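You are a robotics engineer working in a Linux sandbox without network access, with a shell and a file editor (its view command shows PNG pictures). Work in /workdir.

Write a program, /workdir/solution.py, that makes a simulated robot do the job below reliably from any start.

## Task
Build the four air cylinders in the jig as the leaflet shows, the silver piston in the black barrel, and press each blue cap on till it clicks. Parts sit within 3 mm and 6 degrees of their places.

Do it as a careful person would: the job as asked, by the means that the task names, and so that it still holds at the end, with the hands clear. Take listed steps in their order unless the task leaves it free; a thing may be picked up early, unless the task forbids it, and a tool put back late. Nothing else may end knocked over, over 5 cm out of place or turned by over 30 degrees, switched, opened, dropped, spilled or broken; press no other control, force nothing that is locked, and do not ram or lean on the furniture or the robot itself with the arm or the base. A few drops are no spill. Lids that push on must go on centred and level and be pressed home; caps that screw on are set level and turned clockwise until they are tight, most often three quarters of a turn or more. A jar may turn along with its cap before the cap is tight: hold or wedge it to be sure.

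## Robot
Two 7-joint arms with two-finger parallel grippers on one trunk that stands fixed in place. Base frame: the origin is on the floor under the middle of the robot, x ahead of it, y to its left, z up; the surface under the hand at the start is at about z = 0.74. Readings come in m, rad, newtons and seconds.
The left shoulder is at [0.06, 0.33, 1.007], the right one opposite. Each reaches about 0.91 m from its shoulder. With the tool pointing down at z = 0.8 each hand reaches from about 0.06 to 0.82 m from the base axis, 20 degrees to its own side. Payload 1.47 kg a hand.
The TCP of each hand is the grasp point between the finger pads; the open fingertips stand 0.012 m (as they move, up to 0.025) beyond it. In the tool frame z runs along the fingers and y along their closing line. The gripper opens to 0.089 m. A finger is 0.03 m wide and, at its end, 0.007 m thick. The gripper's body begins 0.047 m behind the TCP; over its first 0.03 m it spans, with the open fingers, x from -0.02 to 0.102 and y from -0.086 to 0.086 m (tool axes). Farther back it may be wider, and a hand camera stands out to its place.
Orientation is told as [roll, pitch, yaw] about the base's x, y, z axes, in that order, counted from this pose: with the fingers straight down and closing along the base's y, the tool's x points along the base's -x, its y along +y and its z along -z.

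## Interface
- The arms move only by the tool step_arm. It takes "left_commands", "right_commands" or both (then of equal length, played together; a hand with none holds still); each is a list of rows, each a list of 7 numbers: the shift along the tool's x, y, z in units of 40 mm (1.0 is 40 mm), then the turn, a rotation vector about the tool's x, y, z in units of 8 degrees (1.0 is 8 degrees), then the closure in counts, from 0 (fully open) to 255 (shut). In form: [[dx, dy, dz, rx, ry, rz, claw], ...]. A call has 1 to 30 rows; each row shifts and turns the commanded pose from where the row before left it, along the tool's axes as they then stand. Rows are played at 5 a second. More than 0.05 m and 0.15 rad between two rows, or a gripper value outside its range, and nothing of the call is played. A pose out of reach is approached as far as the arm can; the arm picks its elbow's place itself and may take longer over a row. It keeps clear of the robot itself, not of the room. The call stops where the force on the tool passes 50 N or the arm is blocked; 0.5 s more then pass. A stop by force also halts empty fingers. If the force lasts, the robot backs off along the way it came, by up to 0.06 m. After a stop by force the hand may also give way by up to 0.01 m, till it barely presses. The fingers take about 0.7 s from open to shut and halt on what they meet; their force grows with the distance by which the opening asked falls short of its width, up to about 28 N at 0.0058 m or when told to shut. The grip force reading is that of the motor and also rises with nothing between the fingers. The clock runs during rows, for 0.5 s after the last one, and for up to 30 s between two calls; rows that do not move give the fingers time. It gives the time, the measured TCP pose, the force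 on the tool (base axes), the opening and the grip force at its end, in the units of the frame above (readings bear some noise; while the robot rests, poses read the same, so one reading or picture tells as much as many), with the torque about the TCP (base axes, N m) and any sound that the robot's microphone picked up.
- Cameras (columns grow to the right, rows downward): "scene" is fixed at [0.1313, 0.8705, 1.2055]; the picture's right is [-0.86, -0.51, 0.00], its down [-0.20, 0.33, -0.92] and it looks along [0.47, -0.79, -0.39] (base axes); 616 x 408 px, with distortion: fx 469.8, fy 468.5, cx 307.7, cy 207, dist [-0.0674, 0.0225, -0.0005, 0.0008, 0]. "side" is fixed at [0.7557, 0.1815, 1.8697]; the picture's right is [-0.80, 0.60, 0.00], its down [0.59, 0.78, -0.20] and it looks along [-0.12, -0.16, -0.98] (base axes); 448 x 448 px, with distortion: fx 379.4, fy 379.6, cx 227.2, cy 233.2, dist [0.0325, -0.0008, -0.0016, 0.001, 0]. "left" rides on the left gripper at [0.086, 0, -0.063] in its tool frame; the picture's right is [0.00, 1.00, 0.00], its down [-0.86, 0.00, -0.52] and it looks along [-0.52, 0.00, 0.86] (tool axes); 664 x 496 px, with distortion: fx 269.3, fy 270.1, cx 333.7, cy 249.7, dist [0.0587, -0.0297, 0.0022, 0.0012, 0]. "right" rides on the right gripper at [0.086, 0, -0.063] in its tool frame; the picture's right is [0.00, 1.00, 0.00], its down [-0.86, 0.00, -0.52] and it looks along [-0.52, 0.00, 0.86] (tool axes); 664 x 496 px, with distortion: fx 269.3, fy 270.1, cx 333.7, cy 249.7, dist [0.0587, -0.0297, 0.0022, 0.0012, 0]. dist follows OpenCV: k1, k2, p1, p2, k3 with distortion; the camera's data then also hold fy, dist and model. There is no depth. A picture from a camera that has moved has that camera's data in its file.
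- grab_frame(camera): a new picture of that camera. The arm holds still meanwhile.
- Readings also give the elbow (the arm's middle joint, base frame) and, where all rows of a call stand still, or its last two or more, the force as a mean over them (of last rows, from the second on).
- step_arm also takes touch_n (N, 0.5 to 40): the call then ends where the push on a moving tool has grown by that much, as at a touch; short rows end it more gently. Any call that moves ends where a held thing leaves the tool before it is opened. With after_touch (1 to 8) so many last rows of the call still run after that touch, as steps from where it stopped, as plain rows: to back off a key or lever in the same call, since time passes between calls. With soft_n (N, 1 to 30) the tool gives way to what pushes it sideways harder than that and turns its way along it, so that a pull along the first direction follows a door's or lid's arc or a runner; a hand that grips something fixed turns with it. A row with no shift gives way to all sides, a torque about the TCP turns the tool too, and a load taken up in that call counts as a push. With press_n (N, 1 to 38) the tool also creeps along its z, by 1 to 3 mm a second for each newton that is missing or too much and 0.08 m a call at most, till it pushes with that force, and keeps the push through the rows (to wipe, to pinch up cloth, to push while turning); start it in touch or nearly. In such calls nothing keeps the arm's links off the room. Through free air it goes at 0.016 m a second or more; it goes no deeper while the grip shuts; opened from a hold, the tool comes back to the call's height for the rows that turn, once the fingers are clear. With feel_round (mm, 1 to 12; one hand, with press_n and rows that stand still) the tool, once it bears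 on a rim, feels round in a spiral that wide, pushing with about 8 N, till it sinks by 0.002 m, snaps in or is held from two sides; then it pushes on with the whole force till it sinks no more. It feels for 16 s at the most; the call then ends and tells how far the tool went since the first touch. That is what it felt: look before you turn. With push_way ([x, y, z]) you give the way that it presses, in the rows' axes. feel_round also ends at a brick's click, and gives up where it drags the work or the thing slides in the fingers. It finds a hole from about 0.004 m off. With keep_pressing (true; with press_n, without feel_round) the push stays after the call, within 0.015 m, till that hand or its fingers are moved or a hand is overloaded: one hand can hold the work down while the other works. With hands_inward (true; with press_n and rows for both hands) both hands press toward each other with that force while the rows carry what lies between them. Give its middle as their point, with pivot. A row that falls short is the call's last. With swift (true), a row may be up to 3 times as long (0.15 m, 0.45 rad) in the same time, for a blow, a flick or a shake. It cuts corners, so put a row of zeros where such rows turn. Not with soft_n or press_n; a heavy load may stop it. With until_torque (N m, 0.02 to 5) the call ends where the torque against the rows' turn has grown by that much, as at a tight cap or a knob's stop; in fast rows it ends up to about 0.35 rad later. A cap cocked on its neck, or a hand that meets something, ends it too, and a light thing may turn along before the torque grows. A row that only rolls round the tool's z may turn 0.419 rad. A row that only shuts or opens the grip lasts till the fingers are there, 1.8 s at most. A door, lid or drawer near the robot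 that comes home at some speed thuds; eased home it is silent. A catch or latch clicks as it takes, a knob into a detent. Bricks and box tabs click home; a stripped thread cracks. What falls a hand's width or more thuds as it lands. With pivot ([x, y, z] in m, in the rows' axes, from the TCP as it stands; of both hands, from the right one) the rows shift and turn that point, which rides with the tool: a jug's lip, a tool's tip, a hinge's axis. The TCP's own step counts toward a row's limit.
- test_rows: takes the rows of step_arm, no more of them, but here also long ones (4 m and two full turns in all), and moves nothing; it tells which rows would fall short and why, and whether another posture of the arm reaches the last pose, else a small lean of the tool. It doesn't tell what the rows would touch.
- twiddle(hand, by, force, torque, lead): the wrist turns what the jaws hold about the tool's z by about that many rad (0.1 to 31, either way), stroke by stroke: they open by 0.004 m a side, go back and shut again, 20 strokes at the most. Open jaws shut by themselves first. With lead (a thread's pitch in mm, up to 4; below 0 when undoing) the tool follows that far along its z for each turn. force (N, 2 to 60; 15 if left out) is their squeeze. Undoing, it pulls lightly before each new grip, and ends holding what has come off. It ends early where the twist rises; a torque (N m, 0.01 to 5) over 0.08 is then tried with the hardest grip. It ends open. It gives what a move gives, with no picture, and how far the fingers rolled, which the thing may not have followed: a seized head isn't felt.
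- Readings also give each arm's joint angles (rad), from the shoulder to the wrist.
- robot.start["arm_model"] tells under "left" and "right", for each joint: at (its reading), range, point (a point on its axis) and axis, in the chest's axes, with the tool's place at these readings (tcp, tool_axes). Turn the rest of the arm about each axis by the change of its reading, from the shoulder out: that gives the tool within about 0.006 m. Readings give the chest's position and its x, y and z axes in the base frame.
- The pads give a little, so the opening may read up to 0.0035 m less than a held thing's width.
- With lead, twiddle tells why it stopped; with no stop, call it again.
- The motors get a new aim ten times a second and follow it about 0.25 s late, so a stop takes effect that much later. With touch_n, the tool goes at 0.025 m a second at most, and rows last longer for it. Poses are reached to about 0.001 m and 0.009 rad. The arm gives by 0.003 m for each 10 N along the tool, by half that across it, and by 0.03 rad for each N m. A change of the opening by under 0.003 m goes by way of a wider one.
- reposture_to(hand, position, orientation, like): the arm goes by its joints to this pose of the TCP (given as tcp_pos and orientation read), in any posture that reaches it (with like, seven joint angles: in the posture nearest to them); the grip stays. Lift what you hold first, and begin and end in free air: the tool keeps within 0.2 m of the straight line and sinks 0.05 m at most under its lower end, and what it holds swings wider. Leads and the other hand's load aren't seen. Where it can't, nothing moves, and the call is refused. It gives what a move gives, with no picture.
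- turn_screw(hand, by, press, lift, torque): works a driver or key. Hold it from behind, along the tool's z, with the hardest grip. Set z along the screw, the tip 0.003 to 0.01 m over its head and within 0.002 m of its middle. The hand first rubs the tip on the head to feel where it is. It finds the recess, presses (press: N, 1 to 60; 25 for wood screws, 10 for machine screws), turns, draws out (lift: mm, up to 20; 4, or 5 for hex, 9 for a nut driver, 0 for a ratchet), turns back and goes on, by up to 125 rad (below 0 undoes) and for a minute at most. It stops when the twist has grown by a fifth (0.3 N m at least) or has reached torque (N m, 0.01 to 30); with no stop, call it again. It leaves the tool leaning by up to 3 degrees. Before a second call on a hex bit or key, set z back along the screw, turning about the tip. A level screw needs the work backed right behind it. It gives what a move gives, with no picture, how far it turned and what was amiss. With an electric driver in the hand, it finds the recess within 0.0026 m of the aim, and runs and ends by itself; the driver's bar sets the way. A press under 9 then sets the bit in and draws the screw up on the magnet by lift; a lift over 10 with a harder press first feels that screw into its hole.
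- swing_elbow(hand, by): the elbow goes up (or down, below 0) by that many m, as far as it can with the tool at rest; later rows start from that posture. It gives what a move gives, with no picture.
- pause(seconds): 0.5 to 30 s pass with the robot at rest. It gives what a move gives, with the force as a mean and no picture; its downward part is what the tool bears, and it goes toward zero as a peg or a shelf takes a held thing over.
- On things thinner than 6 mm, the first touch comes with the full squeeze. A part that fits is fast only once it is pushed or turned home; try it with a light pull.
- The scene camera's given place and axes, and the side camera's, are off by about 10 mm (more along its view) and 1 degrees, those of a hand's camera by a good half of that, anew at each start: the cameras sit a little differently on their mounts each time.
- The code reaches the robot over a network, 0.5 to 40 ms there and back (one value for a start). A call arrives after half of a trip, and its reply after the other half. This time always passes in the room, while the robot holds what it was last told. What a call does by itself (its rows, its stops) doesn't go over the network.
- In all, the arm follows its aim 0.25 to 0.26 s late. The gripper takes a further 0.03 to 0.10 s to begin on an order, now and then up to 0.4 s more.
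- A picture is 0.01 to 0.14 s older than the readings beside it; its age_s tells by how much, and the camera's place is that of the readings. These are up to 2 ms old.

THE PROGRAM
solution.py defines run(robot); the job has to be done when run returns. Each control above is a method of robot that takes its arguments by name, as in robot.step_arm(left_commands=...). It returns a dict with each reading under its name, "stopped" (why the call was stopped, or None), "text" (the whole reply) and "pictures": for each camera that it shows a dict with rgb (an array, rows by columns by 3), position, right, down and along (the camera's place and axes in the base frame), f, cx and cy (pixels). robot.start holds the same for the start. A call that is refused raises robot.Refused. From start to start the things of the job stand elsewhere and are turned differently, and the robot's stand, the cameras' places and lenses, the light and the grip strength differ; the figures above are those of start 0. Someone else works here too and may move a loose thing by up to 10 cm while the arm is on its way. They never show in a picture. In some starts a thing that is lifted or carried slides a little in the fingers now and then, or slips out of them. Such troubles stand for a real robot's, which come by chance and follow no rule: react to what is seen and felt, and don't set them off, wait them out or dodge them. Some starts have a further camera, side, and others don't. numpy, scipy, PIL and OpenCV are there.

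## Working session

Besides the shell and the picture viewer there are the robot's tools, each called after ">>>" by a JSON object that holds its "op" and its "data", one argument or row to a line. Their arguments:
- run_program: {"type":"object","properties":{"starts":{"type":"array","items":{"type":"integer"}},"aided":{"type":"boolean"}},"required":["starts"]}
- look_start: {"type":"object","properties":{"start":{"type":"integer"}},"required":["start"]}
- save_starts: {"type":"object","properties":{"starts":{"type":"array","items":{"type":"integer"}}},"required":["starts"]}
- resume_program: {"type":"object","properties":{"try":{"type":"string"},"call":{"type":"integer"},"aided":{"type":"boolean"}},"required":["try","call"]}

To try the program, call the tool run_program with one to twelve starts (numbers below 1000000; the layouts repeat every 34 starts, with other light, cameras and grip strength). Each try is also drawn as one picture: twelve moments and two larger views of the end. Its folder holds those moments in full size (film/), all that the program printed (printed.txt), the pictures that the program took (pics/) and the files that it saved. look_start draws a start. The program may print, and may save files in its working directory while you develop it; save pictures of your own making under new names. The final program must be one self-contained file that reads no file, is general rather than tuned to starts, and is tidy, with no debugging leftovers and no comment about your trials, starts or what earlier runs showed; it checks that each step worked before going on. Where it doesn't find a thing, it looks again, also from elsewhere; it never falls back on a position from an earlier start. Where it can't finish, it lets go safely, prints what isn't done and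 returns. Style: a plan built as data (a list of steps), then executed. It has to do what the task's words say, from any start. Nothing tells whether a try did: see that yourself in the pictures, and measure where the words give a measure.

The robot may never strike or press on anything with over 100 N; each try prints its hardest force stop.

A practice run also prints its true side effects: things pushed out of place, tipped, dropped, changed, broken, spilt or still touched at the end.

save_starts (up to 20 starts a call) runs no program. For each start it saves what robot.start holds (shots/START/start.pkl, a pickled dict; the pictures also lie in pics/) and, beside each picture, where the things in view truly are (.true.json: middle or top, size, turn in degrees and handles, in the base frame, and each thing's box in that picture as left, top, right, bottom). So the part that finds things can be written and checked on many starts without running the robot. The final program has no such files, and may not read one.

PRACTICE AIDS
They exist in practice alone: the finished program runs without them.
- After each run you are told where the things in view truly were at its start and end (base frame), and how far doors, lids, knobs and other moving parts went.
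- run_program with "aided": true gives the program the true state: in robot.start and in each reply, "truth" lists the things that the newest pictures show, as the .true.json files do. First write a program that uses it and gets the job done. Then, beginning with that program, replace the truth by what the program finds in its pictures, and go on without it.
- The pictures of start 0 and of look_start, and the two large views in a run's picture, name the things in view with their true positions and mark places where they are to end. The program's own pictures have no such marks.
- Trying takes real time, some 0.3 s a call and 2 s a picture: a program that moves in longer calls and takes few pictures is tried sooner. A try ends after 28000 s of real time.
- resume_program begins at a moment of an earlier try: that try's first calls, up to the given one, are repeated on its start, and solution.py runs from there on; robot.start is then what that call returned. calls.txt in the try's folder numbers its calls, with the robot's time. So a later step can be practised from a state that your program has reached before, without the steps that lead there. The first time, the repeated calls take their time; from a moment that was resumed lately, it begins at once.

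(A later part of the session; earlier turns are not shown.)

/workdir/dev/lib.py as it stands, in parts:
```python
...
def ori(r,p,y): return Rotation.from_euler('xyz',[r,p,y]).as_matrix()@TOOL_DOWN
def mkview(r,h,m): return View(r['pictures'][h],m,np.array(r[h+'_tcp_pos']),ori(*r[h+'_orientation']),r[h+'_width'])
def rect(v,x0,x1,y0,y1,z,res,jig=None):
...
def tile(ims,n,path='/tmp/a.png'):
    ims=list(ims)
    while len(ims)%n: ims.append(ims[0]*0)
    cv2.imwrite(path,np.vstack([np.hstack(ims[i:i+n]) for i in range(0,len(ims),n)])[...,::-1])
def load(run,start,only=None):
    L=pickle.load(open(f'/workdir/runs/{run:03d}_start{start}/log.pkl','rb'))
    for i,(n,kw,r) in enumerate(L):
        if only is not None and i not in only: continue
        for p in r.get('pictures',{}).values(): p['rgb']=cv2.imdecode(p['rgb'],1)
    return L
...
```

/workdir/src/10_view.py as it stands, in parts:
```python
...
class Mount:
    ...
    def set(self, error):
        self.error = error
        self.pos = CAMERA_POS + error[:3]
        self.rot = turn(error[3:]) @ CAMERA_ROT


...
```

>>> {"op": "run_program", "data": {
  "starts": [0,1,12]
}}

```text
start 0: the program ran to its end; ended at 606 s after 446 calls; force stops 0; side effects: none; picture: runs/007_start0/film.png
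truly, at the start (base frame, m): cylinder barrel middle [0.646, 0.213, 0.757], turned 160.0 degrees; piston rod middle [0.76, -0.399, 0.764], turned 71.0 degrees; return spring middle [0.505, 0.163, 0.75], turned 160.0 degrees; cylinder barrel middle [0.483, -0.346, 0.757], turned 128.0 degrees; piston rod middle [0.792, 0.457, 0.764], turned -39.0 degrees; return spring middle [0.415, -0.195, 0.75], turned 16.0 degrees; cylinder barrel middle [0.41, 0.369, 0.757], turned 37.0 degrees; piston rod middle [0.676, -0.331, 0.768], turned -82.0 degrees; return spring middle [0.657, 0.375, 0.754], turned 155.0 degrees; cylinder barrel middle [0.697, -0.412, 0.757], turned 105.0 degrees; piston rod middle [0.647, 0.288, 0.768], turned -46.0 degrees; return spring middle [0.373, -0.055, 0.75], turned -144.0 degrees; end cap middle [0.821, 0.318, 0.746], turned -164.0 degrees; end cap middle [0.681, 0.033, 0.746], turned -142.0 degrees; end cap middle [0.727, 0.185, 0.746], turned -160.0 degrees; end cap middle [0.472, -0.082, 0.746], turned -155.0 degrees
truly, at the end (base frame, m): cylinder barrel middle [0.567, 0.149, 0.769], turned 160.0 degrees; piston rod middle [0.569, 0.082, 0.781], turned 116.0 degrees; return spring middle [0.569, -0.048, 0.773], turned 68.0 degrees; cylinder barrel middle [0.569, 0.083, 0.769], turned 163.0 degrees; piston rod middle [0.569, -0.049, 0.781], turned -157.0 degrees; return spring middle [0.566, 0.018, 0.773], turned 24.0 degrees; cylinder barrel middle [0.567, 0.017, 0.769], turned -11.0 degrees; piston rod middle [0.567, 0.017, 0.781], turned -54.0 degrees; return spring middle [0.567, 0.148, 0.773], turned 127.0 degrees; cylinder barrel middle [0.569, -0.049, 0.769], turned 105.0 degrees; piston rod middle [0.567, 0.149, 0.781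], turned -75.0 degrees; return spring middle [0.568, 0.081, 0.773], turned -120.0 degrees; end cap middle [0.567, 0.017, 0.79], turned -44.0 degrees; end cap middle [0.567, 0.149, 0.803], turned -144.0 degrees; end cap middle [0.567, 0.149, 0.79], turned -174.0 degrees; end cap middle [0.569, 0.083, 0.79], turned -109.0 degrees

  gripped [0.4 0.7 0.1] [ 0.6  0.6 -0.2] 0.039 [-0.3  0.   0.1]
  in hand 425 0.97 [-0.75  0.25  0.  ] 0.039
  above [-0.1  0.7 29.7]
  down 427 True [0.4 0.1 0. ] [ 0.4 -0.2 -0.3] False
  press 5 [-0.1 -0.9  1. ] [-2.6  1.3  5.8] False
  press 12 [ 0.  -0.9  0.9] [-3.3  2.5 11.2] False
  press 20 [ 3.2 -1.7  0.7] [-2.   3.  18.3] False
  press 28 [ 4.5 -1.8  1. ] [-5.4  5.8 28.6] False
  press 36 [ 4.9 -1.9  1. ] [-6.7  7.7 36.7] False
  press 5 [ 1.6 -0.9  1. ] [ 2.2 -0.3  5.4] False
  placed 445 0.86 [-1.25  0.25 -1.  ]
blue cap in pocket 4 602.1
blue cap in pocket 4: no way to get at a part for the blue cap in pocket 4
blue cap in pocket 4: no way to get at a part for the blue cap in pocket 4
blue cap in pocket 4: no way to get at a part for the blue cap in pocket 4
blue cap in pocket 4: no way to get at a part for the blue cap in pocket 4
Not done: blue cap in pocket 4
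                                                                                                                                                                                                                                                                                                                                                                                                                                                                                                                                                                                                                                                                                                                                                                                                                                                                                                                                                                                                                                                                                                                                                                                                                                                                                                                                                                                                                                                                                                                                                                                                                                                                  446 605.5

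start 1: the program ran to its end; ended at 478 s after 371 calls; force stops 0; side effects: none; picture: runs/007_start1/film.png
truly, at the start (base frame, m): cylinder barrel middle [0.431, 0.183, 0.761], turned 109.0 degrees; piston rod middle [0.647, -0.325, 0.764], turned -68.0 degrees; return spring middle [0.631, -0.23, 0.75], turned 142.0 degrees; cylinder barrel middle [0.632, -0.462, 0.761], turned 163.0 degrees; piston rod middle [0.457, -0.147, 0.764], turned -85.0 degrees; return spring middle [0.707, -0.436, 0.754], turned 108.0 degrees; cylinder barrel middle [0.447, 0.118, 0.761], turned -7.0 degrees; piston rod middle [0.617, -0.559, 0.768], turned 136.0 degrees; return spring middle [0.639, -0.025, 0.75], turned 103.0 degrees; cylinder barrel middle [0.418, -0.446, 0.757], turned 171.0 degrees; piston rod middle [0.759, -0.065, 0.764], turned 11.0 degrees; return spring middle [0.721, -0.475, 0.754], turned -61.0 degrees; end cap middle [0.668, -0.157, 0.746], turned 91.0 degrees; end cap middle [0.691, -0.234, 0.746], turned -161.0 degrees; end cap middle [0.67, -0.088, 0.746], turned 121.0 degrees; end cap middle [0.69, -0.635, 0.746], turned -46.0 degrees
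truly, at the end (base frame, m): cylinder barrel middle [0.569, -0.051, 0.769], turned 95.0 degrees; piston rod middle [0.568, -0.051, 0.781], turned -37.0 degrees; return spring middle [0.569, -0.116, 0.773], turned -123.0 degrees; cylinder barrel middle [0.569, -0.117, 0.769], turned -153.0 degrees; piston rod middle [0.576, -0.164, 0.794], turned -40.0 degrees; return spring middle [0.664, -0.126, 0.748], turned 77.0 degrees; cylinder barrel middle [0.568, -0.182, 0.769], turned -24.0 degrees; piston rod middle [0.617, -0.559, 0.768], turned 136.0 degrees; return spring middle [0.567, -0.051, 0.773], turned 178.0 degrees; cylinder barrel middle [0.568, -0.248, 0.769], turned -144.0 degrees; piston rod middle [0.569, -0.117, 0.781], turned 71.0 degrees; return spring middle [0.721, -0.475, 0.754], turned -61.0 degrees; end cap middle [0.568, -0.051, 0.803], turned 104.0 degrees; end cap middle [0.569, -0.117, 0.79], turned -131.0 degrees; end cap middle [0.569, -0.051, 0.79], turned 134.0 degrees; end cap middle [0.568, -0.183, 0.807], turned 14.0 degrees
e
  press 36 [1.9 0.3 0.7] [-12.7  -7.6  35.7] False
  press 5 [ 0.7 -0.2  1.2] [ 0.2 -1.  -0.1] False
  placed 340 0.93 [-0.5  1.   1. ]
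blue cap in pocket 3 433.3
 hover 343 right blue cap blue [0.45 1.08 1.56] 1.08 [0.  0.2 0. ] tilt 0.0 cost 0.8
  gripped [0.1 0.7 0.4] [0.2 0.7 0.5] 0.0386 [-0.6  0.3 -0.1]
  in hand 350 1.02 [-0.   -0.25  0.  ] 0.0386
  above [-0.6 -0.3 30. ]
  down 352 True [ 0.3 -0.3 16.6] [-0.2 -0.3  1.2] False
  press 5 [ 0.8  0.5 17.7] [-0.8 -1.6  3.1] False
  press 12 [ 1.   0.4 17.3] [-4.  -2.4 12.3] False
  press 20 [ 1.1  0.5 16.8] [-7.4 -3.5 19.5] False
  press 28 [ 1.6  0.4 16.5] [-9.9 -3.7 28.4] False
  press 36 [ 2.4  0.1 16.2] [-15.7  -5.8  36.8] False
  press 5 [ 0.6  0.2 17.4] [-0.5 -1.7  6.3] False
  placed 370 0.33 [-0.5  -0.75 -1.  ]
blue cap in pocket 4 474.9
Not done: black piston in pocket 4; spring in pocket 4; blue cap in pocket 4
                                                                                                                                                                                                                                                                                                                                                                                                                                                                                                                                                                                                                                                                                                                                                                                                                                                                                                                                                                                                                                                                                                                                                                                                                                                                                                                                                                                                                                                                                                                                                                                                                                                                  371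 477.7

start 12: the program ran to its end; ended at 583 s after 442 calls; force stops 0; side effects: none; picture: runs/007_start12/film.png
truly, at the start (base frame, m): cylinder barrel middle [0.874, 0.297, 0.757], turned 29.0 degrees; piston rod middle [0.685, -0.493, 0.764], turned -124.0 degrees; return spring middle [0.621, 0.2, 0.754], turned 122.0 degrees; cylinder barrel middle [0.584, -0.496, 0.757], turned -79.0 degrees; piston rod middle [0.393, 0.274, 0.764], turned -20.0 degrees; return spring middle [0.4, -0.21, 0.75], turned 83.0 degrees; cylinder barrel middle [0.422, 0.001, 0.757], turned 122.0 degrees; piston rod middle [0.689, -0.217, 0.768], turned -127.0 degrees; return spring middle [0.659, 0.053, 0.75], turned -132.0 degrees; cylinder barrel middle [0.422, -0.34, 0.757], turned -47.0 degrees; piston rod middle [0.679, 0.235, 0.768], turned -145.0 degrees; return spring middle [0.735, -0.14, 0.75], turned 29.0 degrees; end cap middle [0.714, 0.102, 0.746], turned -21.0 degrees; end cap middle [0.327, -0.363, 0.746], turned -144.0 degrees; end cap middle [0.661, -0.098, 0.746], turned -143.0 degrees; end cap middle [0.782, -0.452, 0.746], turned -2.0 degrees
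truly, at the end (base frame, m): cylinder barrel middle [0.568, -0.1, 0.769], turned -31.0 degrees; piston rod middle [0.569, -0.099, 0.781], turned -79.0 degrees; return spring middle [0.57, -0.099, 0.773], turned -52.0 degrees; cylinder barrel middle [0.569, 0.033, 0.769], turned -34.0 degrees; piston rod middle [0.569, 0.034, 0.781], turned -56.0 degrees; return spring middle [0.569, 0.035, 0.773], turned 82.0 degrees; cylinder barrel middle [0.568, -0.032, 0.769], turned 107.0 degrees; piston rod middle [0.569, -0.033, 0.781], turned -112.0 degrees; cylinder barrel middle [0.569, 0.099, 0.769], turned -16.0 degrees; piston rod middle [0.569, 0.099, 0.781], turned -173.0 degrees; return spring middle [0.57, -0.032, 0.773], turned -57.0 degrees; end cap middle [0.569, 0.099, 0.79], turned -36.0 degrees; end cap middle [0.568, -0.032, 0.79], turned -104.0 degrees; end cap middle [0.569, 0.033, 0.79], turned -99.0 degrees; end cap middle [0.568, -0.1, 0.79], turned 103.0 degrees; kitting tray middle [0.613, 0.303, 0.746], turned -92.0 degrees
p blue [0.51 1.17 1.49] 1.04 [0. 1. 0.] tilt 0.0 cost 0.4
  gripped [-0.6 -0.3 -0.7] [-0.6 -0.2 -0.7] 0.0388 [ 0.8 -0.5 -0.1]
  in hand 426 0.89 [-0.5  -0.25  0.  ] 0.0388
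  above [ 0.1 -0.3 30. ]
  down 428 True [-0.1 -0.2  0.1] [-0.4 -0.9 -1.2] False
  press 5 [ 0.4 -0.3  1.1] [-1.8  2.   5.4] False
  press 12 [ 0.6 -0.6  1. ] [-4.3  3.4 11.9] False
  press 20 [ 0.8 -0.9  0.8] [-5.5  6.5 21.3] False
  press 28 [ 1.  -1.1  0.7] [-8.8  7.8 28.9] False
  press 36 [ 1.3 -1.2  0.6] [-10.2  12.7  34.9] False
  press 5 [ 0.6 -0.9  1. ] [-1.7  2.4  6.5] False
blue cap in pocket 4: the left arm stopped: stopped in row 2 (left hand): the held thing left the tool; the commanded pose is now the measured one
blue cap in pocket 4: no way to get at a part for the blue cap in pocket 4
blue cap in pocket 4: no way to get at a part for the blue cap in pocket 4
Not done: blue cap in pocket 4
                                                                                                                                                                                                                                                                                                                                                                                                                                                                                                                                                                                                                                                                                                                                                                                                                                                                                                                                                                                                                                                                                                                                                                                                                                                                                                                                                                                                                                                                                                                                                                                                                                                                  442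 582.8
```

```bash
cd /workdir; grep -v '^found' runs/007_start0/printed.txt | cut -c1-150 | head -170
```

```text
calibrated right 0.9411764705882353
calibrated left 0.9695945945945946
jig [0.56804232 0.05004156 0.74      ] 0.9531938325991189
tray 0.53 0.65 -0.264 -0.04
tray 0.58 0.62 0.358 0.0
red barrel in pocket 1 56.0
 hover 42 left red barrel red [0.79 0.09 0.11] 1.13 [0.  0.3 0. ] tilt 0.0 cost 0.6
  gripped [ 0.2 -1.   0.6] [ 0.1 -1.   0.5] 0.0399 [-0.3 -0.4 -0.1]
  in hand 49 1.04 [-0.5  -0.25  0.  ] 0.0399
  above [ 0.3 -1.4 17.9]
  down 51 True [ 0.3 -0.2 -0. ] [-0.2 -0.2  1.7] False
  placed 59 0.92 [ 0.25 -0.75  1.  ]
silver barrel in pocket 2 86.0
 hover 63 right silver barrel silver [0.77 0.86 0.82] 1.08 [-0.2  0.2  0. ] tilt 0.0 cost 0.4
  gripped [-0.2  0.7 -1.1] [ 0.1  0.9 -1.4] 0.0399 [-0.2  0.6 -0.1]
  in hand 70 0.85 [-0.25 -0.25 -0.  ] 0.0398
  above [ 0.4  0.8 18.7]
  down 72 False [0.7 0.8 0.5] [-0.8 -0.5  5. ] False
  placed 80 0.88 [0.25 0.75 2.  ]
black barrel in pocket 3 113.5
 hover 84 left black barrel black [0.13 0.13 0.12] 1.23 [-0.2  0.2  0. ] tilt 0.0 cost 0.4
  gripped [-0.1 -0.2  0.7] [-0.1 -0.2  0.9] 0.0397 [-0.7 -0.4 -0.6]
  in hand 91 0.56 [1.75 0.5  0.  ] 0.0393
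  above [-0.7  0.2 19.5]
  down 93 True [0.7 0.3 3.3] [0.4 0.1 0.2] False
  placed 101 1.01 [ 0.5 -0.5  0.5]
red barrel in pocket 4 139.6
 hover 105 right red barrel red [0.92 0.14 0.18] 1.13 [ 0.  -0.8  0. ] tilt 0.0 cost 1.0
  gripped [-0.4 -0.8 -0.6] [-0.6 -1.1 -1. ] 0.0395 [ 0.1 -0.2 -0.4]
  in hand 112 0.94 [ 0.25 -0.5  -0.  ] 0.0395
  above [ 0.2  0.2 18.4]
  down 114 True [0.5 0.1 0. ] [ 1.1 -0.6  0.2] False
  placed 122 0.98 [0.5 0.  0. ]
black piston in pocket 1 166.4
 hover 126 left black piston black [0.22 0.23 0.22] 1.03 [0.  0.2 0. ] tilt 0.0 cost 0.4
  gripped [-0.2  0.5  1. ] [-0.4  0.5  0.9] 0.0101 [-0.3  0.2  0. ]
  in hand 133 0.88 [ 0.   -0.75 -0.  ] 0.0101
  above [-0.6  0.1 40.7]
  down 135 True [0.5 0.2 1.9] [-0.1  0.4  1.6] False
  placed 143 1.18 [0.25 0.   2.  ]
black piston in pocket 2 192.8
 hover 147 right black piston black [0.13 0.19 0.17] 0.94 [ 0.2 -1.   0. ] tilt 0.0 cost 1.0
  gripped [ 0.7  0.2 -1. ] [ 0.5  0.3 -1. ] 0.0101 [-0.8  0.4  0.1]
  in hand 154 0.83 [ 0.    0.25 -0.  ] 0.0101
  above [-0.2  0.  42. ]
  down 156 True [ 1.1 -0.2  2. ] [ 0.1 -0.7  1.1] False
  placed 164 1.22 [ 0.5  -0.25  0.5 ]
silver piston in pocket 3 221.2
 hover 167 right silver piston silver [0.72 0.73 0.73] 1.02 [-0.2 -0.2  0. ] tilt 0.0 cost 0.4
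  gripped [-0.4 -0.3 -0.3] [-0.6 -0.3 -0.1] 0.0103 [0.1 0.5 1.6]
  in hand 174 0.93 [-2.  0. -0.] 0.0103
  above [ 0.2 -0.3 42. ]
  down 176 True [0.4 0.3 2.1] [ 0.2 -1.2  0. ] False
  placed 184 1.14 [-0.25  0.5   2.  ]
black piston in pocket 4 244.9
 hover 188 left black piston black [0.12 0.2  0.15] 1.04 [-0.8  0.2  0. ] tilt 0.25 cost 1.5
  gripped [-0.4  0.6 -0.1] [-0.4  0.6 -0.1] 0.01 [-0.2  0.6  0.6]
  in hand 195 0.69 [ 0.25 -0.75  0.  ] 0.01
  set down [-0.6 -0.3 -0.3]
 hover 202 right black piston black [0.2  0.28 0.24] 1.0 [-0.5 -0.3  0. ] tilt 0.0 cost 0.4
  gripped [-0.4  0.4 -0.6] [-0.4  0.3 -0.7] 0.01 [ 0.5 -0.4 -0.5]
  in hand 209 0.84 [-0.75 -0.25  0.  ] 0.01
  above [ 0.6  0.5 43.2]
  down 211 True [1.2 0.2 2.2] [0.6 0.1 0. ] False
  placed 219 1.03 [ 0.75 -0.75  1.  ]
spring in pocket 1 296.1
 hover 223 left silver spring silver [0.52 0.52 0.48] 1.14 [-0.5  0.5  0. ] tilt 0.0 cost 0.4
  gripped [ 1.  -0.1 -0.2] [ 1.   0.  -0.1] 0.0163 [0.  0.5 0.1]
  in hand 230 1.23 [-2.75  1.    0.  ] 0.0163
  above [ 0.  -0.3 32.6]
  down 232 False [-0.1 -0.1 -1.3] [ 0.5  0.6 -0.4] False
  placed 240 1.07 [0.   0.25 1.  ]
spring in pocket 2 321.9
 hover 243 left silver spring silver [0.63 0.64 0.57] 0.96 [-0.5  1.8  0. ] tilt 0.0 cost 0.4
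  gripped [ 0.1 -0.3  1. ] [ 0.1 -0.3  0.9] 0.0164 [-0.5 -0.1 -0.2]
  in hand 250 1.04 [-3.75  1.25  0.  ] 0.0164
  above [ 0.6 -0.3 32.9]
  down 252 False [-0.7 -1.1 -0.1] [-0.6  0.  -0.4] False
  placed 260 1.15 [ 0.   -0.75  2.  ]
spring in pocket 3 344.4
 hover 264 right silver spring black [0.42 0.49 0.44] 0.88 [-2.2 -0.5  0. ] tilt 0.0 cost 0.4
  gripped [-0.4 -0.3 -0.5] [-0.5 -0.4 -0.4] 0.0173 [0.2 0.  0.4]
  in hand 271 0.6 [ 3.75 -0.25  0.  ] 0.0173
  above [ 0.1 -0.2 34.1]
  down 273 False [-0.3  0.  -0.6] [-0.3  0.5 -0.2] False
  placed 281 1.02 [0. 0. 2.]
spring in pocket 4 369.6
 hover 284 right silver spring black [0.13 0.18 0.14] 0.84 [0.  0.3 0. ] tilt 0.25 cost 5.3
  gripped [ 0.9 -0.1 -0.3] [ 0.8  0.  -0.2] 0.0172 [-0.6 -0.7  0. ]
  in hand 291 1.08 [-0.5  0.5  0. ] 0.0172
  set down [ 0.9  1.3 -0.2]
 hover 297 right silver spring silver [0.94 0.97 0.94] 1.0 [ 0.5 -1.5  0. ] tilt 0.0 cost 0.4
  gripped [-0.5 -0.5 -0.1] [-0.5 -0.5 -0.1] 0.0172 [0.2 0.1 0.5]
  in hand 304 0.74 [ 3.25 -0.   -0.  ] 0.0172
  above [ 0.6  0.  33.1]
  down 306 False [-0.2 -0.3 -0.3] [0.2 0.3 0.2] False
  placed 314 0.99 [-0.25  0.    1.  ]
blue cap in pocket 1 411.0
 hover 318 left blue cap blue [0.56 1.3  1.73] 1.07 [0.2 0.3 0. ] tilt 0.0 cost 0.4
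  gripped [-1.1 -0.5  0.2] [-1.1 -0.5  0.2] 0.0397 [0.4 0.3 0.5]
  in hand 325 0.95 [-0.25 -0.    0.  ] 0.0397
  above [-0.3 -1.  30.2]
  down 327 True [-0.3  0.5  0.2] [-0.3  0.4 -1. ] False
  press 5 [ 1.3 -0.3  1.2] [-0.8  1.3  4.8] False
  press 12 [ 1.6 -0.2  1.1] [-3.7  2.  13.7] False
  press 20 [ 1.9 -0.3  0.7] [-8.1  4.  21.3] False
  press 28 [ 2.4 -0.3  0.6] [-11.    5.6  27.9] False
  press 36 [ 2.5 -0.6  0.8] [-13.4   6.3  36.8] False
  press 5 [ 1.4 -0.4  1. ] [0.1 0.2 4.3] False
blue cap in pocket 1: the left arm stopped: stopped in row 2 (left hand): the held thing left the tool; the commanded pose is now the measured one
 hover 343 left blue cap blue [0.52 1.25 1.68] 1.1 [-0.2 -0.3  0. ] tilt 0.0 cost 0.5
  gripped [-0.4 -0.1  0.6] [-0.4 -0.1  0.7] 0.0398 [-0.3 -0.7 -1.3]
  in hand 350 0.93 [-0.25 -0.   -0.  ] 0.0398
  above [ 0.4  0.1 29.8]
  down 352 True [ 1.  -0.3 18.6] [ 0.3 -0.5 -0.3] False
  press 5 [ 1.1  0.3 13.9] [-1.8  0.5  4.8] False
  press 12 [ 1.4  0.4 13.8] [-3.8  1.6 12.6] False
  press 20 [ 1.8  0.5 13.7] [-6.5  2.9 21. ] False
  press 28 [ 2.3  0.6 13.6] [-9.8  3.9 27.3] False
  press 36 [ 2.3  0.7 13.5] [-12.7   6.7  37.4] False
  press 5 [ 2.   1.2 13.9] [ 0.6 -0.1 -0.1] False
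  placed 370 0.47 [-1.75  0.75  1.5 ]
blue cap in pocket 2 488.8
 hover 373 left blue cap blue [0.56 1.45 1.97] 1.06 [0.5 0.3 0. ] tilt 0.0 cost 0.5
  gripped [ 0.5 -0.2 -0.7] [ 0.9  0.  -0.8] 0.0391 [ 0.3 -0.7 -0.4]
  in hand 380 0.88 [-0.  -0.5 -0. ] 0.0391
  above [-0.1  0.2 29.7]
  down 382 True [-0.  -0.  -0.1] [-0.5 -0.7 -0.6] False
  press 5 [0.8 0.1 0.8] [-1.3  0.   5.1] False
  press 12 [ 1.  -0.1  0.8] [-3.1  2.5 10.6] False
  press 20 [ 1.3 -0.2  0.9] [-7.   4.4 19.8] False
  press 28 [ 1.7 -0.4  0.8] [-9.9  6.2 28.5] False
  press 36 [ 1.9 -0.5  0.8] [-13.5   7.5  35.7] False
  press 5 [ 1.3 -0.2  1. ] [-0.4 -0.5  1.5] False
  placed 400 0.87 [-0.5 -0.5  0.5]
blue cap in pocket 3 531.1
 hover 404 left blue cap blue [0.43 1.14 1.55] 1.01 [-0.2  0.   0. ] tilt -0.375 cost 2.7
  gripped [ 0.7 -0.1 -0.4] [ 0.8 -0.1 -0.3] 0.039 [-0.7 -0.6  0.8]
  in hand 412 1.01 [-0.75  0.25  0.  ] 0.039
  set down [-0.4 -0.5 -0.1]
 hover 418 left blue cap blue [0.46 1.14 1.54] 1.07 [-0.2  0.8  0. ] tilt 0.0 cost 0.4
  gripped [0.4 0.7 0.1] [ 0.6  0.6 -0.2] 0.039 [-0.3  0.   0.1]
  in hand 425 0.97 [-0.75  0.25  0.  ] 0.039
  above [-0.1  0.7 29.7]
  down 427 True [0.4 0.1 0. ] [ 0.4 -0.2 -0.3] False
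  press 5 [-0.1 -0.9  1. ] [-2.6  1.3  5.8] False
  press 12 [ 0.  -0.9  0.9] [-3.3  2.5 11.2] False
  press 20 [ 3.2 -1.7  0.7] [-2.   3.  18.3] False
  press 28 [ 4.5 -1.8  1. ] [-5.4  5.8 28.6] False
  press 36 [ 4.9 -1.9  1. ] [-6.7  7.7 36.7] False
  press 5 [ 1.6 -0.9  1. ] [ 2.2 -0.3  5.4] False
  placed 445 0.86 [-1.25  0.25 -1.  ]
blue cap in pocket 4 602.1
blue cap in pocket 4: no way to get at a part for the blue cap in pocket 4
blue cap in pocket 4: no way to get at a part for the blue cap in pocket 4
blue cap in pocket 4: no way to get at a part for the blue cap in pocket 4
blue cap in pocket 4: no way to get at a part for the blue cap in pocket 4
Not done: blue cap in pocket 4
                                                                                                                                                      
```

View /workdir/runs/007_start0/film.png

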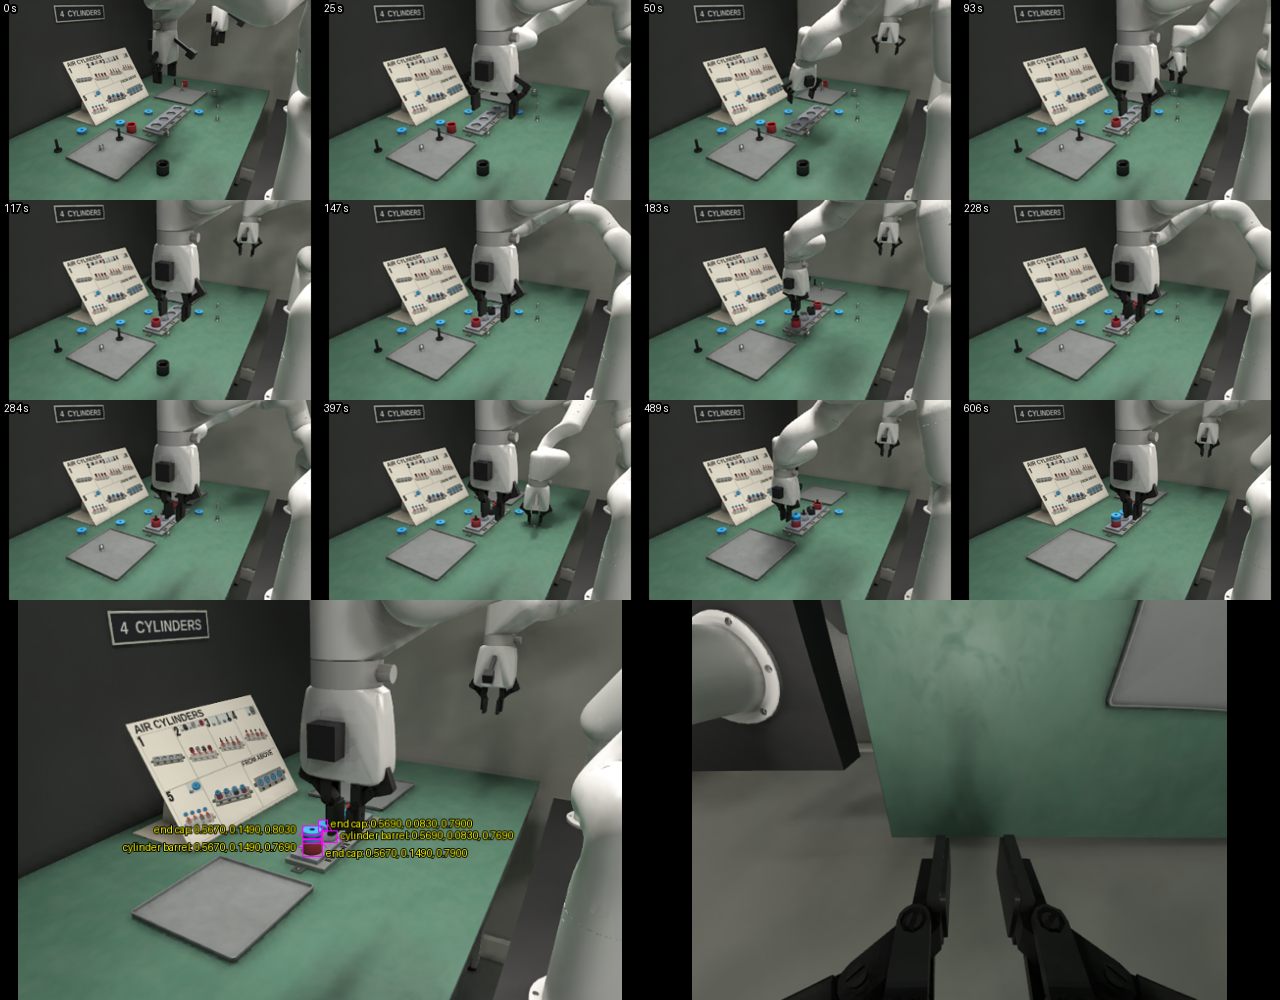

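```bash
cd /workdir/dev && cat > snd.py <<'E'
import pickle,sys,re
for a in sys.argv[1:]:
    run,st=a.split(':')
    L=pickle.load(open(f'/workdir/runs/{int(run):03d}_start{st}/log.pkl','rb'))
    base=set(L[0][2])|{'held','stopped','text'}
    for i,(n,kw,r) in enumerate(L):
        ex={k:v for k,v in r.items() if k not in base and 'mean' not in k}
        if ex or (r.get('stopped') and 'as much as' not in r['stopped']): print(a,i,n,{k:v for k,v in kw.items() if 'commands' not in k},ex,r.get('stopped'),r.get('clock'))
E
python3 snd.py 7:0 7:1 7:12 | cut -c1-250 | head -60; python3 - <<'E'
import pickle
L=pickle.load(open(f'/workdir/runs/007_start0/log.pkl','rb'))
for i in (327,333,338): print(i,L[i][2]['text'])
E
grep -v '^found' ../runs/007_start1/printed.txt | cut -c1-170 | sed -n 6,100p
```

```text
7:0 3 step_arm {} {"right joints allow a turn about the tool's z of": [5.585, -1.047]} None 12.2
7:0 4 grab_frame {'camera': 'right'} {'taken': ''} None None
7:0 5 step_arm {} {"right joints allow a turn about the tool's z of": [5.236, -1.396]} None 14.1
7:0 6 grab_frame {'camera': 'right'} {'taken': ''} None None
7:0 7 step_arm {} {"right joints allow a turn about the tool's z of": [4.712, -1.92]} None 15.9
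7:0 8 grab_frame {'camera': 'right'} {'taken': ''} None None
7:0 9 step_arm {} {"right joints allow a turn about the tool's z of": [4.712, -2.094]} None 17.5
7:0 10 grab_frame {'camera': 'right'} {'taken': ''} None None
7:0 11 step_arm {} {"right joints allow a turn about the tool's z of": [5.76, -1.047]} None 20.4
7:0 12 grab_frame {'camera': 'right'} {'taken': ''} None None
7:0 13 step_arm {} {"right joints allow a turn about the tool's z of": [3.665, -3.665]} None 25.0
7:0 14 grab_frame {'camera': 'right'} {'taken': ''} None None
7:0 15 step_arm {} {"right joints allow a turn about the tool's z of": [3.84, -2.443]} None 27.4
7:0 16 grab_frame {'camera': 'right'} {'taken': ''} None None
7:0 17 step_arm {} {"right joints allow a turn about the tool's z of": [4.014, -2.094]} None 29.2
7:0 18 grab_frame {'camera': 'right'} {'taken': ''} None None
7:0 19 step_arm {} {"right joints allow a turn about the tool's z of": [4.538, -1.571]} None 31.2
7:0 20 grab_frame {'camera': 'right'} {'taken': ''} None None
7:0 21 step_arm {} {"right joints allow a turn about the tool's z of": [6.283, -2.618]} None 34.6
7:0 22 step_arm {} {"left joints allow a turn about the tool's z of": [0.873, -5.585]} None 37.2
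7:0 23 grab_frame {'camera': 'left'} {'taken': ''} None None
7:0 24 step_arm {} {"left joints allow a turn about the tool's z of": [1.047, -5.411]} None 39.0
7:0 25 grab_frame {'camera': 'left'} {'taken': ''} None None
7:0 26 step_arm {} {"left joints allow a turn about the tool's z of": [1.745, -4.887]} None 40.8
7:0 27 grab_frame {'camera': 'left'} {'taken': ''} None None
7:0 28 step_arm {} {"left joints allow a turn about the tool's z of": [1.92, -5.061]} None 42.4
7:0 29 grab_frame {'camera': 'left'} {'taken': ''} None None
7:0 30 step_arm {} {"left joints allow a turn about the tool's z of": [1.222, -6.109]} None 45.2
7:0 31 grab_frame {'camera': 'left'} {'taken': ''} None None
7:0 32 step_arm {} {"left joints allow a turn about the tool's z of": [2.967, -3.84]} None 49.8
7:0 33 grab_frame {'camera': 'left'} {'taken': ''} None None
7:0 34 step_arm {} {"left joints allow a turn about the tool's z of": [2.094, -3.84]} None 52.2
7:0 35 grab_frame {'camera': 'left'} {'taken': ''} None None
7:0 36 step_arm {} {"left joints allow a turn about the tool's z of": [1.92, -4.363]} None 54.0
7:0 37 grab_frame {'camera': 'left'} {'taken': ''} None None
7:0 38 step_arm {} {"left joints allow a turn about the tool's z of": [1.396, -4.712]} None 56.0
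7:0 39 grab_frame {'camera': 'left'} {'taken': ''} None None
7:0 40 step_arm {} {"left joints allow a turn about the tool's z of": [1.745, -4.887]} None 67.0
7:0 42 grab_frame {'camera': 'left'} {'taken': ''} None None
7:0 43 step_arm {} {"left joints allow a turn about the tool's z of": [1.745, -5.061]} None 68.5
7:0 44 step_arm {'touch_n': 6} {"left joints allow a turn about the tool's z of": [2.269, -5.061]} None 71.5
7:0 45 step_arm {} {"left joints allow a turn about the tool's z of": [2.269, -5.061]} None 73.1
7:0 46 grab_frame {'camera': 'left'} {'taken': ''} None None
7:0 47 step_arm {} {"left joints allow a turn about the tool's z of": [1.92, -4.887]} None 75.3
7:0 49 grab_frame {'camera': 'left'} {'taken': ''} None None
7:0 50 step_arm {} {"left joints allow a turn about the tool's z of": [2.443, -4.887]} None 77.5
7:0 51 step_arm {'touch_n': 7} {"left joints allow a turn about the tool's z of": [2.443, -4.887], 'stopped in row 10 (left hand)': "the force on the tool changed by as much as was asked; the commanded pose now lies on the row's line, as far along as
7:0 52 grab_frame {'camera': 'left'} {'taken': ''} None None
7:0 53 step_arm {} {"left joints allow a turn about the tool's z of": [2.443, -4.887]} None 81.4
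7:0 54 step_arm {} {"left joints allow a turn about the tool's z of": [1.92, -4.887]} None 82.9
7:0 56 grab_frame {'camera': 'left'} {'taken': ''} None None
7:0 57 step_arm {} {"left joints allow a turn about the tool's z of": [1.745, -5.061]} None 85.3
7:0 59 grab_frame {'camera': 'left'} {'taken': ''} None None
7:0 60 step_arm {} {"left joints allow a turn about the tool's z of": [2.618, -6.283]} None 89.2
7:0 61 step_arm {} {"right joints allow a turn about the tool's z of": [4.189, -1.92]} None 92.7
7:0 63 grab_frame {'camera': 'right'} {'taken': ''} None None
7:0 64 step_arm {} {"right joints allow a turn about the tool's z of": [4.189, -1.92]} None 94.3
7:0 65 step_arm {'touch_n': 6} {"right joints allow a turn about the tool's z of": [4.887, -1.92]} None 97.3
7:0 66 step_arm {} {"right joints allow a turn about the tool's z of": [4.887, -1.92]} None 98.9
7:0 67 grab_frame {'camera': 'right'} {'taken': ''} None None
327 clock: 432.9
left_tcp_pos: [0.5682, 0.15, 0.8121]
left_orientation: [-0.002, -0.001, 1.571]
left_ft_force: [-0.3, 0.4, -1.0]
left_moment: [0.0, 0.04, 0.02]
left_width: 0.0397
left_gripper_force: 27.9
left_joint angles: [0.134, 0.438, 0.223, 1.944, -0.136, 0.771, -1.136]
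left_elbow: [0.228, 0.296, 1.2477]
right_tcp_pos: [0.3514, -0.4197, 0.9894]
right_orientation: [-0.002, -0.001, -1.569]
right_ft_force: [-0.2, 0.1, 0.5]
right_moment: [-0.01, -0.03, 0.02]
right_width: 0.0274
right_gripper_force: 0.0
right_joint angles: [-0.34, -0.59, 0.035, 2.506, 0.019, 1.225, -1.888]
right_elbow: [-0.0542, -0.2853, 1.281]
left joints allow a turn about the tool's z of: [2.443, -4.887]
chest position: [-0.0, 0.0001, 1.0069]
chest axes: [[1.0, 0.0, 0.0], [0.0, 1.0, 0.0], [0.0, 0.0, 1.0]]
heard: snap
stopped in row 15 (left hand): the force on the tool changed by as much as was asked; the commanded pose now lies on the row's line, as far along as the tool got
333 clock: 438.8
left_tcp_pos: [0.5698, 0.1482, 0.8216]
left_orientation: [-0.002, 0.0, 1.571]
left_ft_force: [0.1, 0.1, 0.7]
left_moment: [0.04, 0.03, 0.01]
left_width: 0.0158
left_gripper_force: 0.1
left_joint angles: [0.133, 0.428, 0.229, 1.932, -0.133, 0.796, -1.138]
left_elbow: [0.2244, 0.297, 1.2495]
right_tcp_pos: [0.3514, -0.4197, 0.9894]
right_orientation: [-0.002, -0.001, -1.569]
right_ft_force: [0.7, 0.5, -0.4]
right_moment: [-0.02, 0.01, 0.0]
right_width: 0.0274
right_gripper_force: 0.0
right_joint angles: [-0.34, -0.59, 0.035, 2.506, 0.019, 1.225, -1.888]
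right_elbow: [-0.0542, -0.2853, 1.281]
left joints allow a turn about the tool's z of: [2.443, -4.887]
chest position: [-0.0, 0.0001, 1.0069]
chest axes: [[1.0, 0.0, 0.0], [0.0, 1.0, 0.0], [0.0, 0.0, 1.0]]
stopped in row 8 (left hand): the force on the tool changed by as much as was asked; the commanded pose now lies on the row's line, as far along as the tool got
338 clock: 449.5
left_tcp_pos: [0.571, 0.1477, 0.8211]
left_orientation: [0.002, -0.006, 1.573]
left_ft_force: [-13.4, 6.3, 36.8]
left_mean force: [-13.0, 6.29, 35.62]
left_moment: [0.25, 0.73, 0.02]
left_width: 0.0182
left_gripper_force: 8.2
left_joint angles: [0.136, 0.44, 0.227, 1.915, -0.138, 0.808, -1.131]
left_elbow: [0.2285, 0.2957, 1.2502]
right_tcp_pos: [0.3505, -0.4198, 0.9897]
right_orientation: [-0.002, -0.001, -1.569]
right_ft_force: [-0.6, -0.1, -0.4]
right_mean force: [-0.06, -0.01, 0.15]
right_moment: [-0.01, -0.04, 0.03]
right_width: 0.0274
right_gripper_force: 0.0
right_joint angles: [-0.34, -0.59, 0.035, 2.506, 0.019, 1.225, -1.888]
right_elbow: [-0.0542, -0.2853, 1.281]
left joints allow a turn about the tool's z of: [2.443, -4.887]
chest position: [-0.0009, -0.0, 1.007]
chest axes: [[1.0, 0.0, 0.001], [0.0, 1.0, 0.0], [-0.001, 0.0, 1.0]]
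red barrel in pocket 1 57.1
 hover 42 left red barrel red [0.56 0.08 0.11] 1.12 [-0.8  0.   0. ] tilt 0.0 cost 0.6
  gripped [-0.1  0.4  0. ] [-0.2  0.3 -0.2] 0.0399 [-0.3  0.6 -0.1]
  in hand 49 0.94 [-0.   -0.25 -0.  ] 0.0399
  above [-0.1  0.4 19.5]
  down 51 False [ 0.2 -0.4  0. ] [-2.2  1.4  5.7] False
  placed 59 0.98 [ 0.25  0.25 -1.  ]
silver barrel in pocket 2 86.1
 hover 63 right silver barrel silver [0.58 0.63 0.66] 0.99 [-0.5  0.   0. ] tilt 0.0 cost 0.4
  gripped [-0.6 -0.1 -0.5] [-0.7 -0.1 -0.6] 0.0398 [ 0.6  0.8 -0.3]
  in hand 70 0.94 [-0.5  -0.25 -0.  ] 0.0398
  above [ 0.6  0.8 19.7]
  down 72 True [ 0.7 -0.3  0.1] [ 0.2 -1.   0.3] False
  placed 80 0.84 [0.5 0.  0.5]
black barrel in pocket 3 112.8
 hover 83 right black barrel black [0.14 0.15 0.15] 0.89 [-0.5 -0.8  0. ] tilt 0.0 cost 0.5
  gripped [ 0.8 -0.7 -0.8] [ 0.7 -0.5 -1.1] 0.0399 [-0.7 -0.6  0.5]
  in hand 90 1.01 [-0.5  -0.25  0.  ] 0.0399
  above [-0.7 -1.1 18.3]
  down 92 True [ 0.7 -0.3  0.2] [-0.4 -1.   0.3] False
  placed 100 1.1 [0.5 0.  0.5]
red barrel in pocket 4 135.9
 hover 103 right red barrel red [0.56 0.08 0.11] 1.16 [-0.2 -0.7  0. ] tilt 0.0 cost 0.4
  gripped [-0.1  0.4  0.1] [-0.9  0.2  0.5] 0.0395 [-0.5 -0.4  0.9]
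  in hand 110 0.94 [ 0.5  -0.25 -0.  ] 0.0395
  above [ 0.7 -0.7 18.4]
  down 112 True [0.1 0.2 0.1] [0.3 0.  1. ] False
  placed 120 1.09 [-0.5  0.5  0.5]
black piston in pocket 1 159.7
 hover 123 right black piston black [0.21 0.31 0.29] 0.91 [-0.2  0.5  0. ] tilt 0.0 cost 0.4
  gripped [-0.3  0.  -0.9] [-0.2 -0.1 -0.9] 0.0102 [-0.2 -0.1  0. ]
  in hand 130 0.93 [-0.75 -0.25  0.  ] 0.0102
  above [ 0.3 -0.3 42.4]
  down 132 True [ 0.2 -0.1  1.9] [-0.5 -0.4  0.9] False
  placed 140 1.11 [-0.5  -1.25  2.  ]
black piston in pocket 2 181.8
 hover 143 right black piston black [0.23 0.32 0.3 ] 0.93 [0.2 0.8 0. ] tilt 0.375 cost 1.9
  gripped [0.6 0.3 0.1] [0.3 0.7 0.1] 0.0101 [0.  0.4 0.4]
  in hand 150 0.93 [-0.25 -1.25 -0.  ] 0.0101
  set down [0.6 0.1 0.1]
 hover 157 left black piston black [0.17 0.25 0.23] 0.98 [0. 0. 0.] tilt 0.0 cost 0.4
  gripped [0.2 0.6 0.3] [0.2 0.6 0.4] 0.0101 [-0.2  0.1  1.2]
  in hand 164 0.92 [0. 0. 0.] 0.0101
  above [-0.6  0.7 41.7]
  down 166 True [ 0.4 -0.6  1.9] [0.9 0.7 0.5] False
  placed 174 1.3 [ 0.25 -0.75  1.5 ]
silver piston in pocket 3 227.1
 hover 178 right silver piston black [0.2  0.29 0.28] 0.79 [-0.2  0.3  0. ] tilt 0.0 cost 0.4
  gripped [-0.2 -0.2  0.5] [-0.2 -0.2  0.4] 0.0101 [-0.1 -0.2  0.5]
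  in hand 185 0.64 [-0.25 -0.75 -0.  ] 0.0101
  above [-0.4 -0.1 41.9]
  down 187 True [ 0.5  0.3 26.5] [0.2 0.2 1.4] False
  placed 195 0.87 [-0.5  -0.25 -2.  ]
black piston in pocket 4 251.2
black piston in pocket 4: no way to get at a part for the black piston in pocket 4
black piston in pocket 4: no way to get at a part for the black piston in pocket 4
black piston in pocket 4: no way to get at a part for the black piston in pocket 4
black piston in pocket 4: no way to get at a part for the black piston in pocket 4
spring in pocket 1 251.2
 hover 198 right silver spring black [0.2  0.26 0.23] 1.0 [-0.8 -0.3  0. ] tilt 0.0 cost 0.6
  gripped [ 0.6  0.3 -0.4] [ 0.6  0.3 -0.4] 0.017 [ 0.7 -0.4  0.1]
  in hand 205 1.02 [-2.75 -1.25 -0.  ] 0.017
  above [-0.1  0.1 33. ]
  down 207 False [-0.5 -0.1 -0.7] [-0.5  0.  -0.6] False
  placed 215 1.01 [-0.5  -0.25  1.5 ]
spring in pocket 2 274.3
 hover 218 right silver spring silver [0.45 0.53 0.53] 1.14 [-1.2  0.3  0. ] tilt 0.0 cost 0.9
  gripped [-1.3  0.6  1.2] [-1.3  0.6  1.3] 0.0164 [-0.2  1.1 -0.2]
  in hand 225 0.98 [ 3.5 -1.   0. ] 0.0164
  above [-0.3  0.4 32.9]
  down 227 False [-0.6  0.2 -0.4] [-1.8 -0.4  3. ] False
  placed 235 1.22 [-0.5 -0.5  1.5]
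spring in pocket 3 298.1
 hover 238 right silver spring black [0.19 0.22 0.23] 1.07 [-0.2  0.5  0. ] tilt 0.0 cost 1.0
  gripped [0.8 0.7 0.2] [0.4 0.7 0.4] 0.0164 [ 0.5  0.1 -0.1]
  in hand 245 0.99 [ 0.5   0.25 -0.  ] 0.0164
  above [ 0.2 -0.4 32.9]
  down 247 True [ 0.8 -0.5 20.2] [-1.  -0.3  1.7] False
  placed 255 0.66 [ 1.25  2.   -1.5 ]
spring in pocket 4 320.2
blue cap in pocket 1 320.2
 hover 258 right blue cap blue [0.75 1.27 1.69] 1.1 [-0.8 -0.5  0. ] tilt 0.0 cost 0.4
  gripped [-1.3 -1.1  0.6] [-0.3 -1.5  0.8] 0.0388 [-0.5  0.4  1.6]
  in hand 265 0.54 [-4.  -0.5  0. ] 0.0386
  above [-0.3 -0.4 30.3]
  down 267 True [ 0.6 -0.2 -0.3] [-0.6 -0.7 -0.1] False
  press 5 [-0.2 -0.2  1.2] [-2.3 -1.1  5.6] False
  press 12 [-0.1  0.1  0.9] [-6.8 -3.1 12.7] False
  press 20 [0.2 0.2 0.8] [-8.4 -5.5 20.4] False
  press 28 [0.8 0.4 0.7] [-11.5  -7.6  27.9] False
  press 36 [1.  0.4 0.6] [-13.2  -8.1  35. ] False
  press 5 [0.6 0.  1. ] [-1.7 -1.6  5.9] False
blue cap in pocket 1: the right arm stopped: stopped in row 2 (right hand): the held thing left the tool; the commanded pose is now the measured one
 hover 283 right blue cap blue [0.71 1.39 1.9 ] 1.09 [-0.8  0.3  0. ] tilt 0.0 cost 0.4
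  gripped [-0.5 -0.6  0.7] [-0.6 -0.5  0.7] 0.0384 [-0.6  1.  -0.1]Traceback (most recent call last):
  File "/workdir/dev/snd.py", line 8, in <module>
    if ex or (r.get('stopped') and 'as much as' not in r['stopped']): print(a,i,n,{k:v for k,v in kw.items() if 'commands' not in k},ex,r.get('stopped'),r.get('clock'))
                                                                      ~~~~~^^^^^^^^^^^^^^^^^^^^^^^^^^^^^^^^^^^^^^^^^^^^^^^^^^^^^^^^^^^^^^^^^^^^^^^^^^^^^^^^^^^^^^^^^^^^^
BrokenPipeError: [Errno 32] Broken pipe
```

```bash
cd /workdir/dev && cat > snd.py <<'E'
import pickle,sys,re
for a in sys.argv[1:]:
    run,st=a.split(':')
    L=pickle.load(open(f'/workdir/runs/{int(run):03d}_start{st}/log.pkl','rb'))
    for i,(n,kw,r) in enumerate(L):
        if 'heard' in r or (r.get('stopped') and 'as much as' not in r['stopped']): print(a,i,n,{k:v for k,v in kw.items() if 'commands' not in k},r.get('heard'),(r.get('stopped') or '')[10:70],r.get('clock'))
E
python3 snd.py 7:0 7:1 7:12 | cut -c1-200 | head -40;  grep '^found' ../runs/007_start1/printed.txt; grep -h "down" ../runs/007_start12/printed.txt
```

```text
7:0 327 step_arm {'touch_n': 7} snap  row 15 (left hand): the force on the tool changed by as muc 432.9
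7:0 340 step_arm {} None  row 2 (left hand): the held thing left the tool; the comman 452.6
7:0 364 step_arm {'press_n': 5} None  row 3 (left hand): the held thing left the tool; the comman 484.4
7:0 382 step_arm {'touch_n': 7} snap  row 15 (left hand): the force on the tool changed by as muc 508.5
7:0 394 step_arm {'press_n': 5} None  row 5 (left hand): the held thing left the tool; the comman 526.5
7:0 427 step_arm {'touch_n': 7} snap  row 15 (left hand): the force on the tool changed by as muc 578.1
7:1 273 step_arm {'touch_n': 4} snap  row 7 (right hand): the force on the tool changed by as muc 342.6
7:1 280 step_arm {} None  row 2 (right hand): the held thing left the tool; the comma 356.2
7:1 304 step_arm {'press_n': 5} None  row 6 (right hand): the held thing left the tool; the comma 389.3
7:1 322 step_arm {'touch_n': 7} snap  row 15 (right hand): the force on the tool changed by as mu 411.0
7:1 334 step_arm {'press_n': 5} None  row 5 (right hand): the held thing left the tool; the comma 429.0
7:1 366 reposture_to {'hand': 'right', 'position': [0.5679412428546501, -0.18270962831789053, 0.8408], 'orientation': [0.0, 0.0, -1.5707963267948963], 'like': [-0.054, 0.375, 0.361, 1.974, -0.178, 0.8
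7:12 323 step_arm {'touch_n': 7} snap  row 15 (left hand): the force on the tool changed by as muc 410.1
7:12 335 step_arm {'press_n': 5} None  row 5 (left hand): the held thing left the tool; the comman 427.7
7:12 354 step_arm {'touch_n': 7} snap  row 15 (right hand): the force on the tool changed by as mu 453.6
7:12 366 step_arm {'press_n': 5} None  row 6 (right hand): the held thing left the tool; the comma 471.7
7:12 384 step_arm {'touch_n': 7} snap  row 15 (right hand): the force on the tool changed by as mu 494.5
7:12 396 step_arm {'press_n': 5} None  row 5 (right hand): the held thing left the tool; the comma 512.2
7:12 428 step_arm {'touch_n': 7} snap  row 15 (left hand): the force on the tool changed by as muc 559.3
7:12 441 step_arm {} None  row 2 (left hand): the held thing left the tool; the comman 578.6
found red barrel [0.4314 0.1838 0.744 ] 1.1 [0.59 0.22 0.25]
found black barrel [0.4474 0.1188 0.744 ] 1.07 [0.2  0.21 0.22]
found blue cap [ 0.6684 -0.1572  0.74  ] 1.06 [0.71 1.57 1.84]
found blue cap [ 0.6699 -0.0877  0.74  ] 1.06 [0.75 1.46 1.81]
found blue cap [ 0.6914 -0.2337  0.74  ] 1.05 [0.67 1.55 1.84]
found blue cap [ 0.6899 -0.6347  0.74  ] 1.05 [0.6  1.55 2.2 ]
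found black piston [ 0.7589 -0.0652  0.74  ] 1.05 [0.2  0.29 0.28]
found red barrel [ 0.4174 -0.4452  0.74  ] 0.99 [0.69 0.23 0.28]
found black piston [ 0.6469 -0.3252  0.74  ] 0.95 [0.24 0.3  0.3 ]
found silver piston [ 0.6169 -0.5587  0.744 ] 0.95 [0.83 0.89 0.92]
found silver barrel [ 0.6319 -0.4617  0.744 ] 0.92 [0.72 0.76 0.81]
found silver piston [ 0.4564 -0.1462  0.74  ] 0.86 [1.32 1.37 1.42]
found silver spring [ 0.6394 -0.0247  0.74  ] 1.14 [0.88 1.03 0.98]
found silver spring [ 0.6314 -0.2302  0.74  ] 1.04 [0.92 1.01 0.99]
found silver spring [ 0.7069 -0.4357  0.744 ] 0.83 [0.79 0.82 0.84]
found silver spring [ 0.7239 -0.4762  0.74  ] 0.72 [0.86 0.91 0.91]
  down 52 True [ 0.4 -0.   0.4] [ 0.1 -0.2  0.5] False
  down 72 True [0.6 0.3 0.1] [-0.7 -0.2  1.1] False
  down 92 True [ 0.4 -0.2  0. ] [0.1 0.9 0.7] False
  set down [-0.3 -1.2 -0. ]
  down 126 True [ 0.6 -0.6 -0. ] [0.1 0.3 1.1] False
  down 146 True [ 0.7 -0.3  2. ] [-0.1 -0.8  1.7] False
  down 166 True [ 0.5 -0.4  1.8] [-0.8  0.4  0.6] False
  down 187 True [1.1 0.3 1.1] [-0.6 -0.7 -0.1] False
  down 207 True [0.4 0.7 2.1] [-0.6 -0.1  0.4] False
  down 228 False [-0.1  0.1 -0.8] [ 0.3 -0.2  0.1] False
  down 249 False [ 0.1 -0.3 -0.7] [ 0.3 -0.2 -0.9] False
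  down 269 False [-0.3 -0.6 -0.2] [-0.2 -0.1  0.5] False
  set down [-0.3 -1.1 -4. ]
  down 303 False [ 0.2 -0.1 -0.3] [ 0.1 -0.7  0.2] False
  down 323 True [-0.6 -0.6 -0.2] [-0.4  0.8 -0.7] False
  down 354 True [0.1 0.3 0.1] [-1.   0.  -0.6] False
  down 384 True [-0.1  0.5  0.3] [-1.1 -0.6 -1.2] False
  set down [ 0.8 -0.6 -0. ]
  down 428 True [-0.1 -0.2  0.1] [-0.4 -0.9 -1.2] False
```

```bash
cd /workdir/dev && cat > show.py <<'E'
from lib import *
# show.py run start n1 n2 ... : whole pictures (central crop)
run,st=int(sys.argv[1]),int(sys.argv[2]); ns=[int(a) for a in sys.argv[4:]]; mode=sys.argv[3]
L=load(run,st,ns); ims=[]
for n in ns:
    im=list(L[n][2]['pictures'].values())[0]['rgb']
    im=im[70:340,230:440].copy() if mode=='c' else cv2.resize(im,None,fx=.66,fy=.66,interpolation=cv2.INTER_AREA) if mode=='s' else im.copy()
    cv2.putText(im,str(n),(2,14),0,.5,(255,255,0)); ims.append(im)
tile(ims,min(len(ims),{'c':7,'s':3,'f':2}[mode]))
E
python3 show.py 7 0 c 46 49 67 70 88 91 94 130 133 171 174 227 230 233 271 304 322 325 237 240 281
```

```text
(no output)
```

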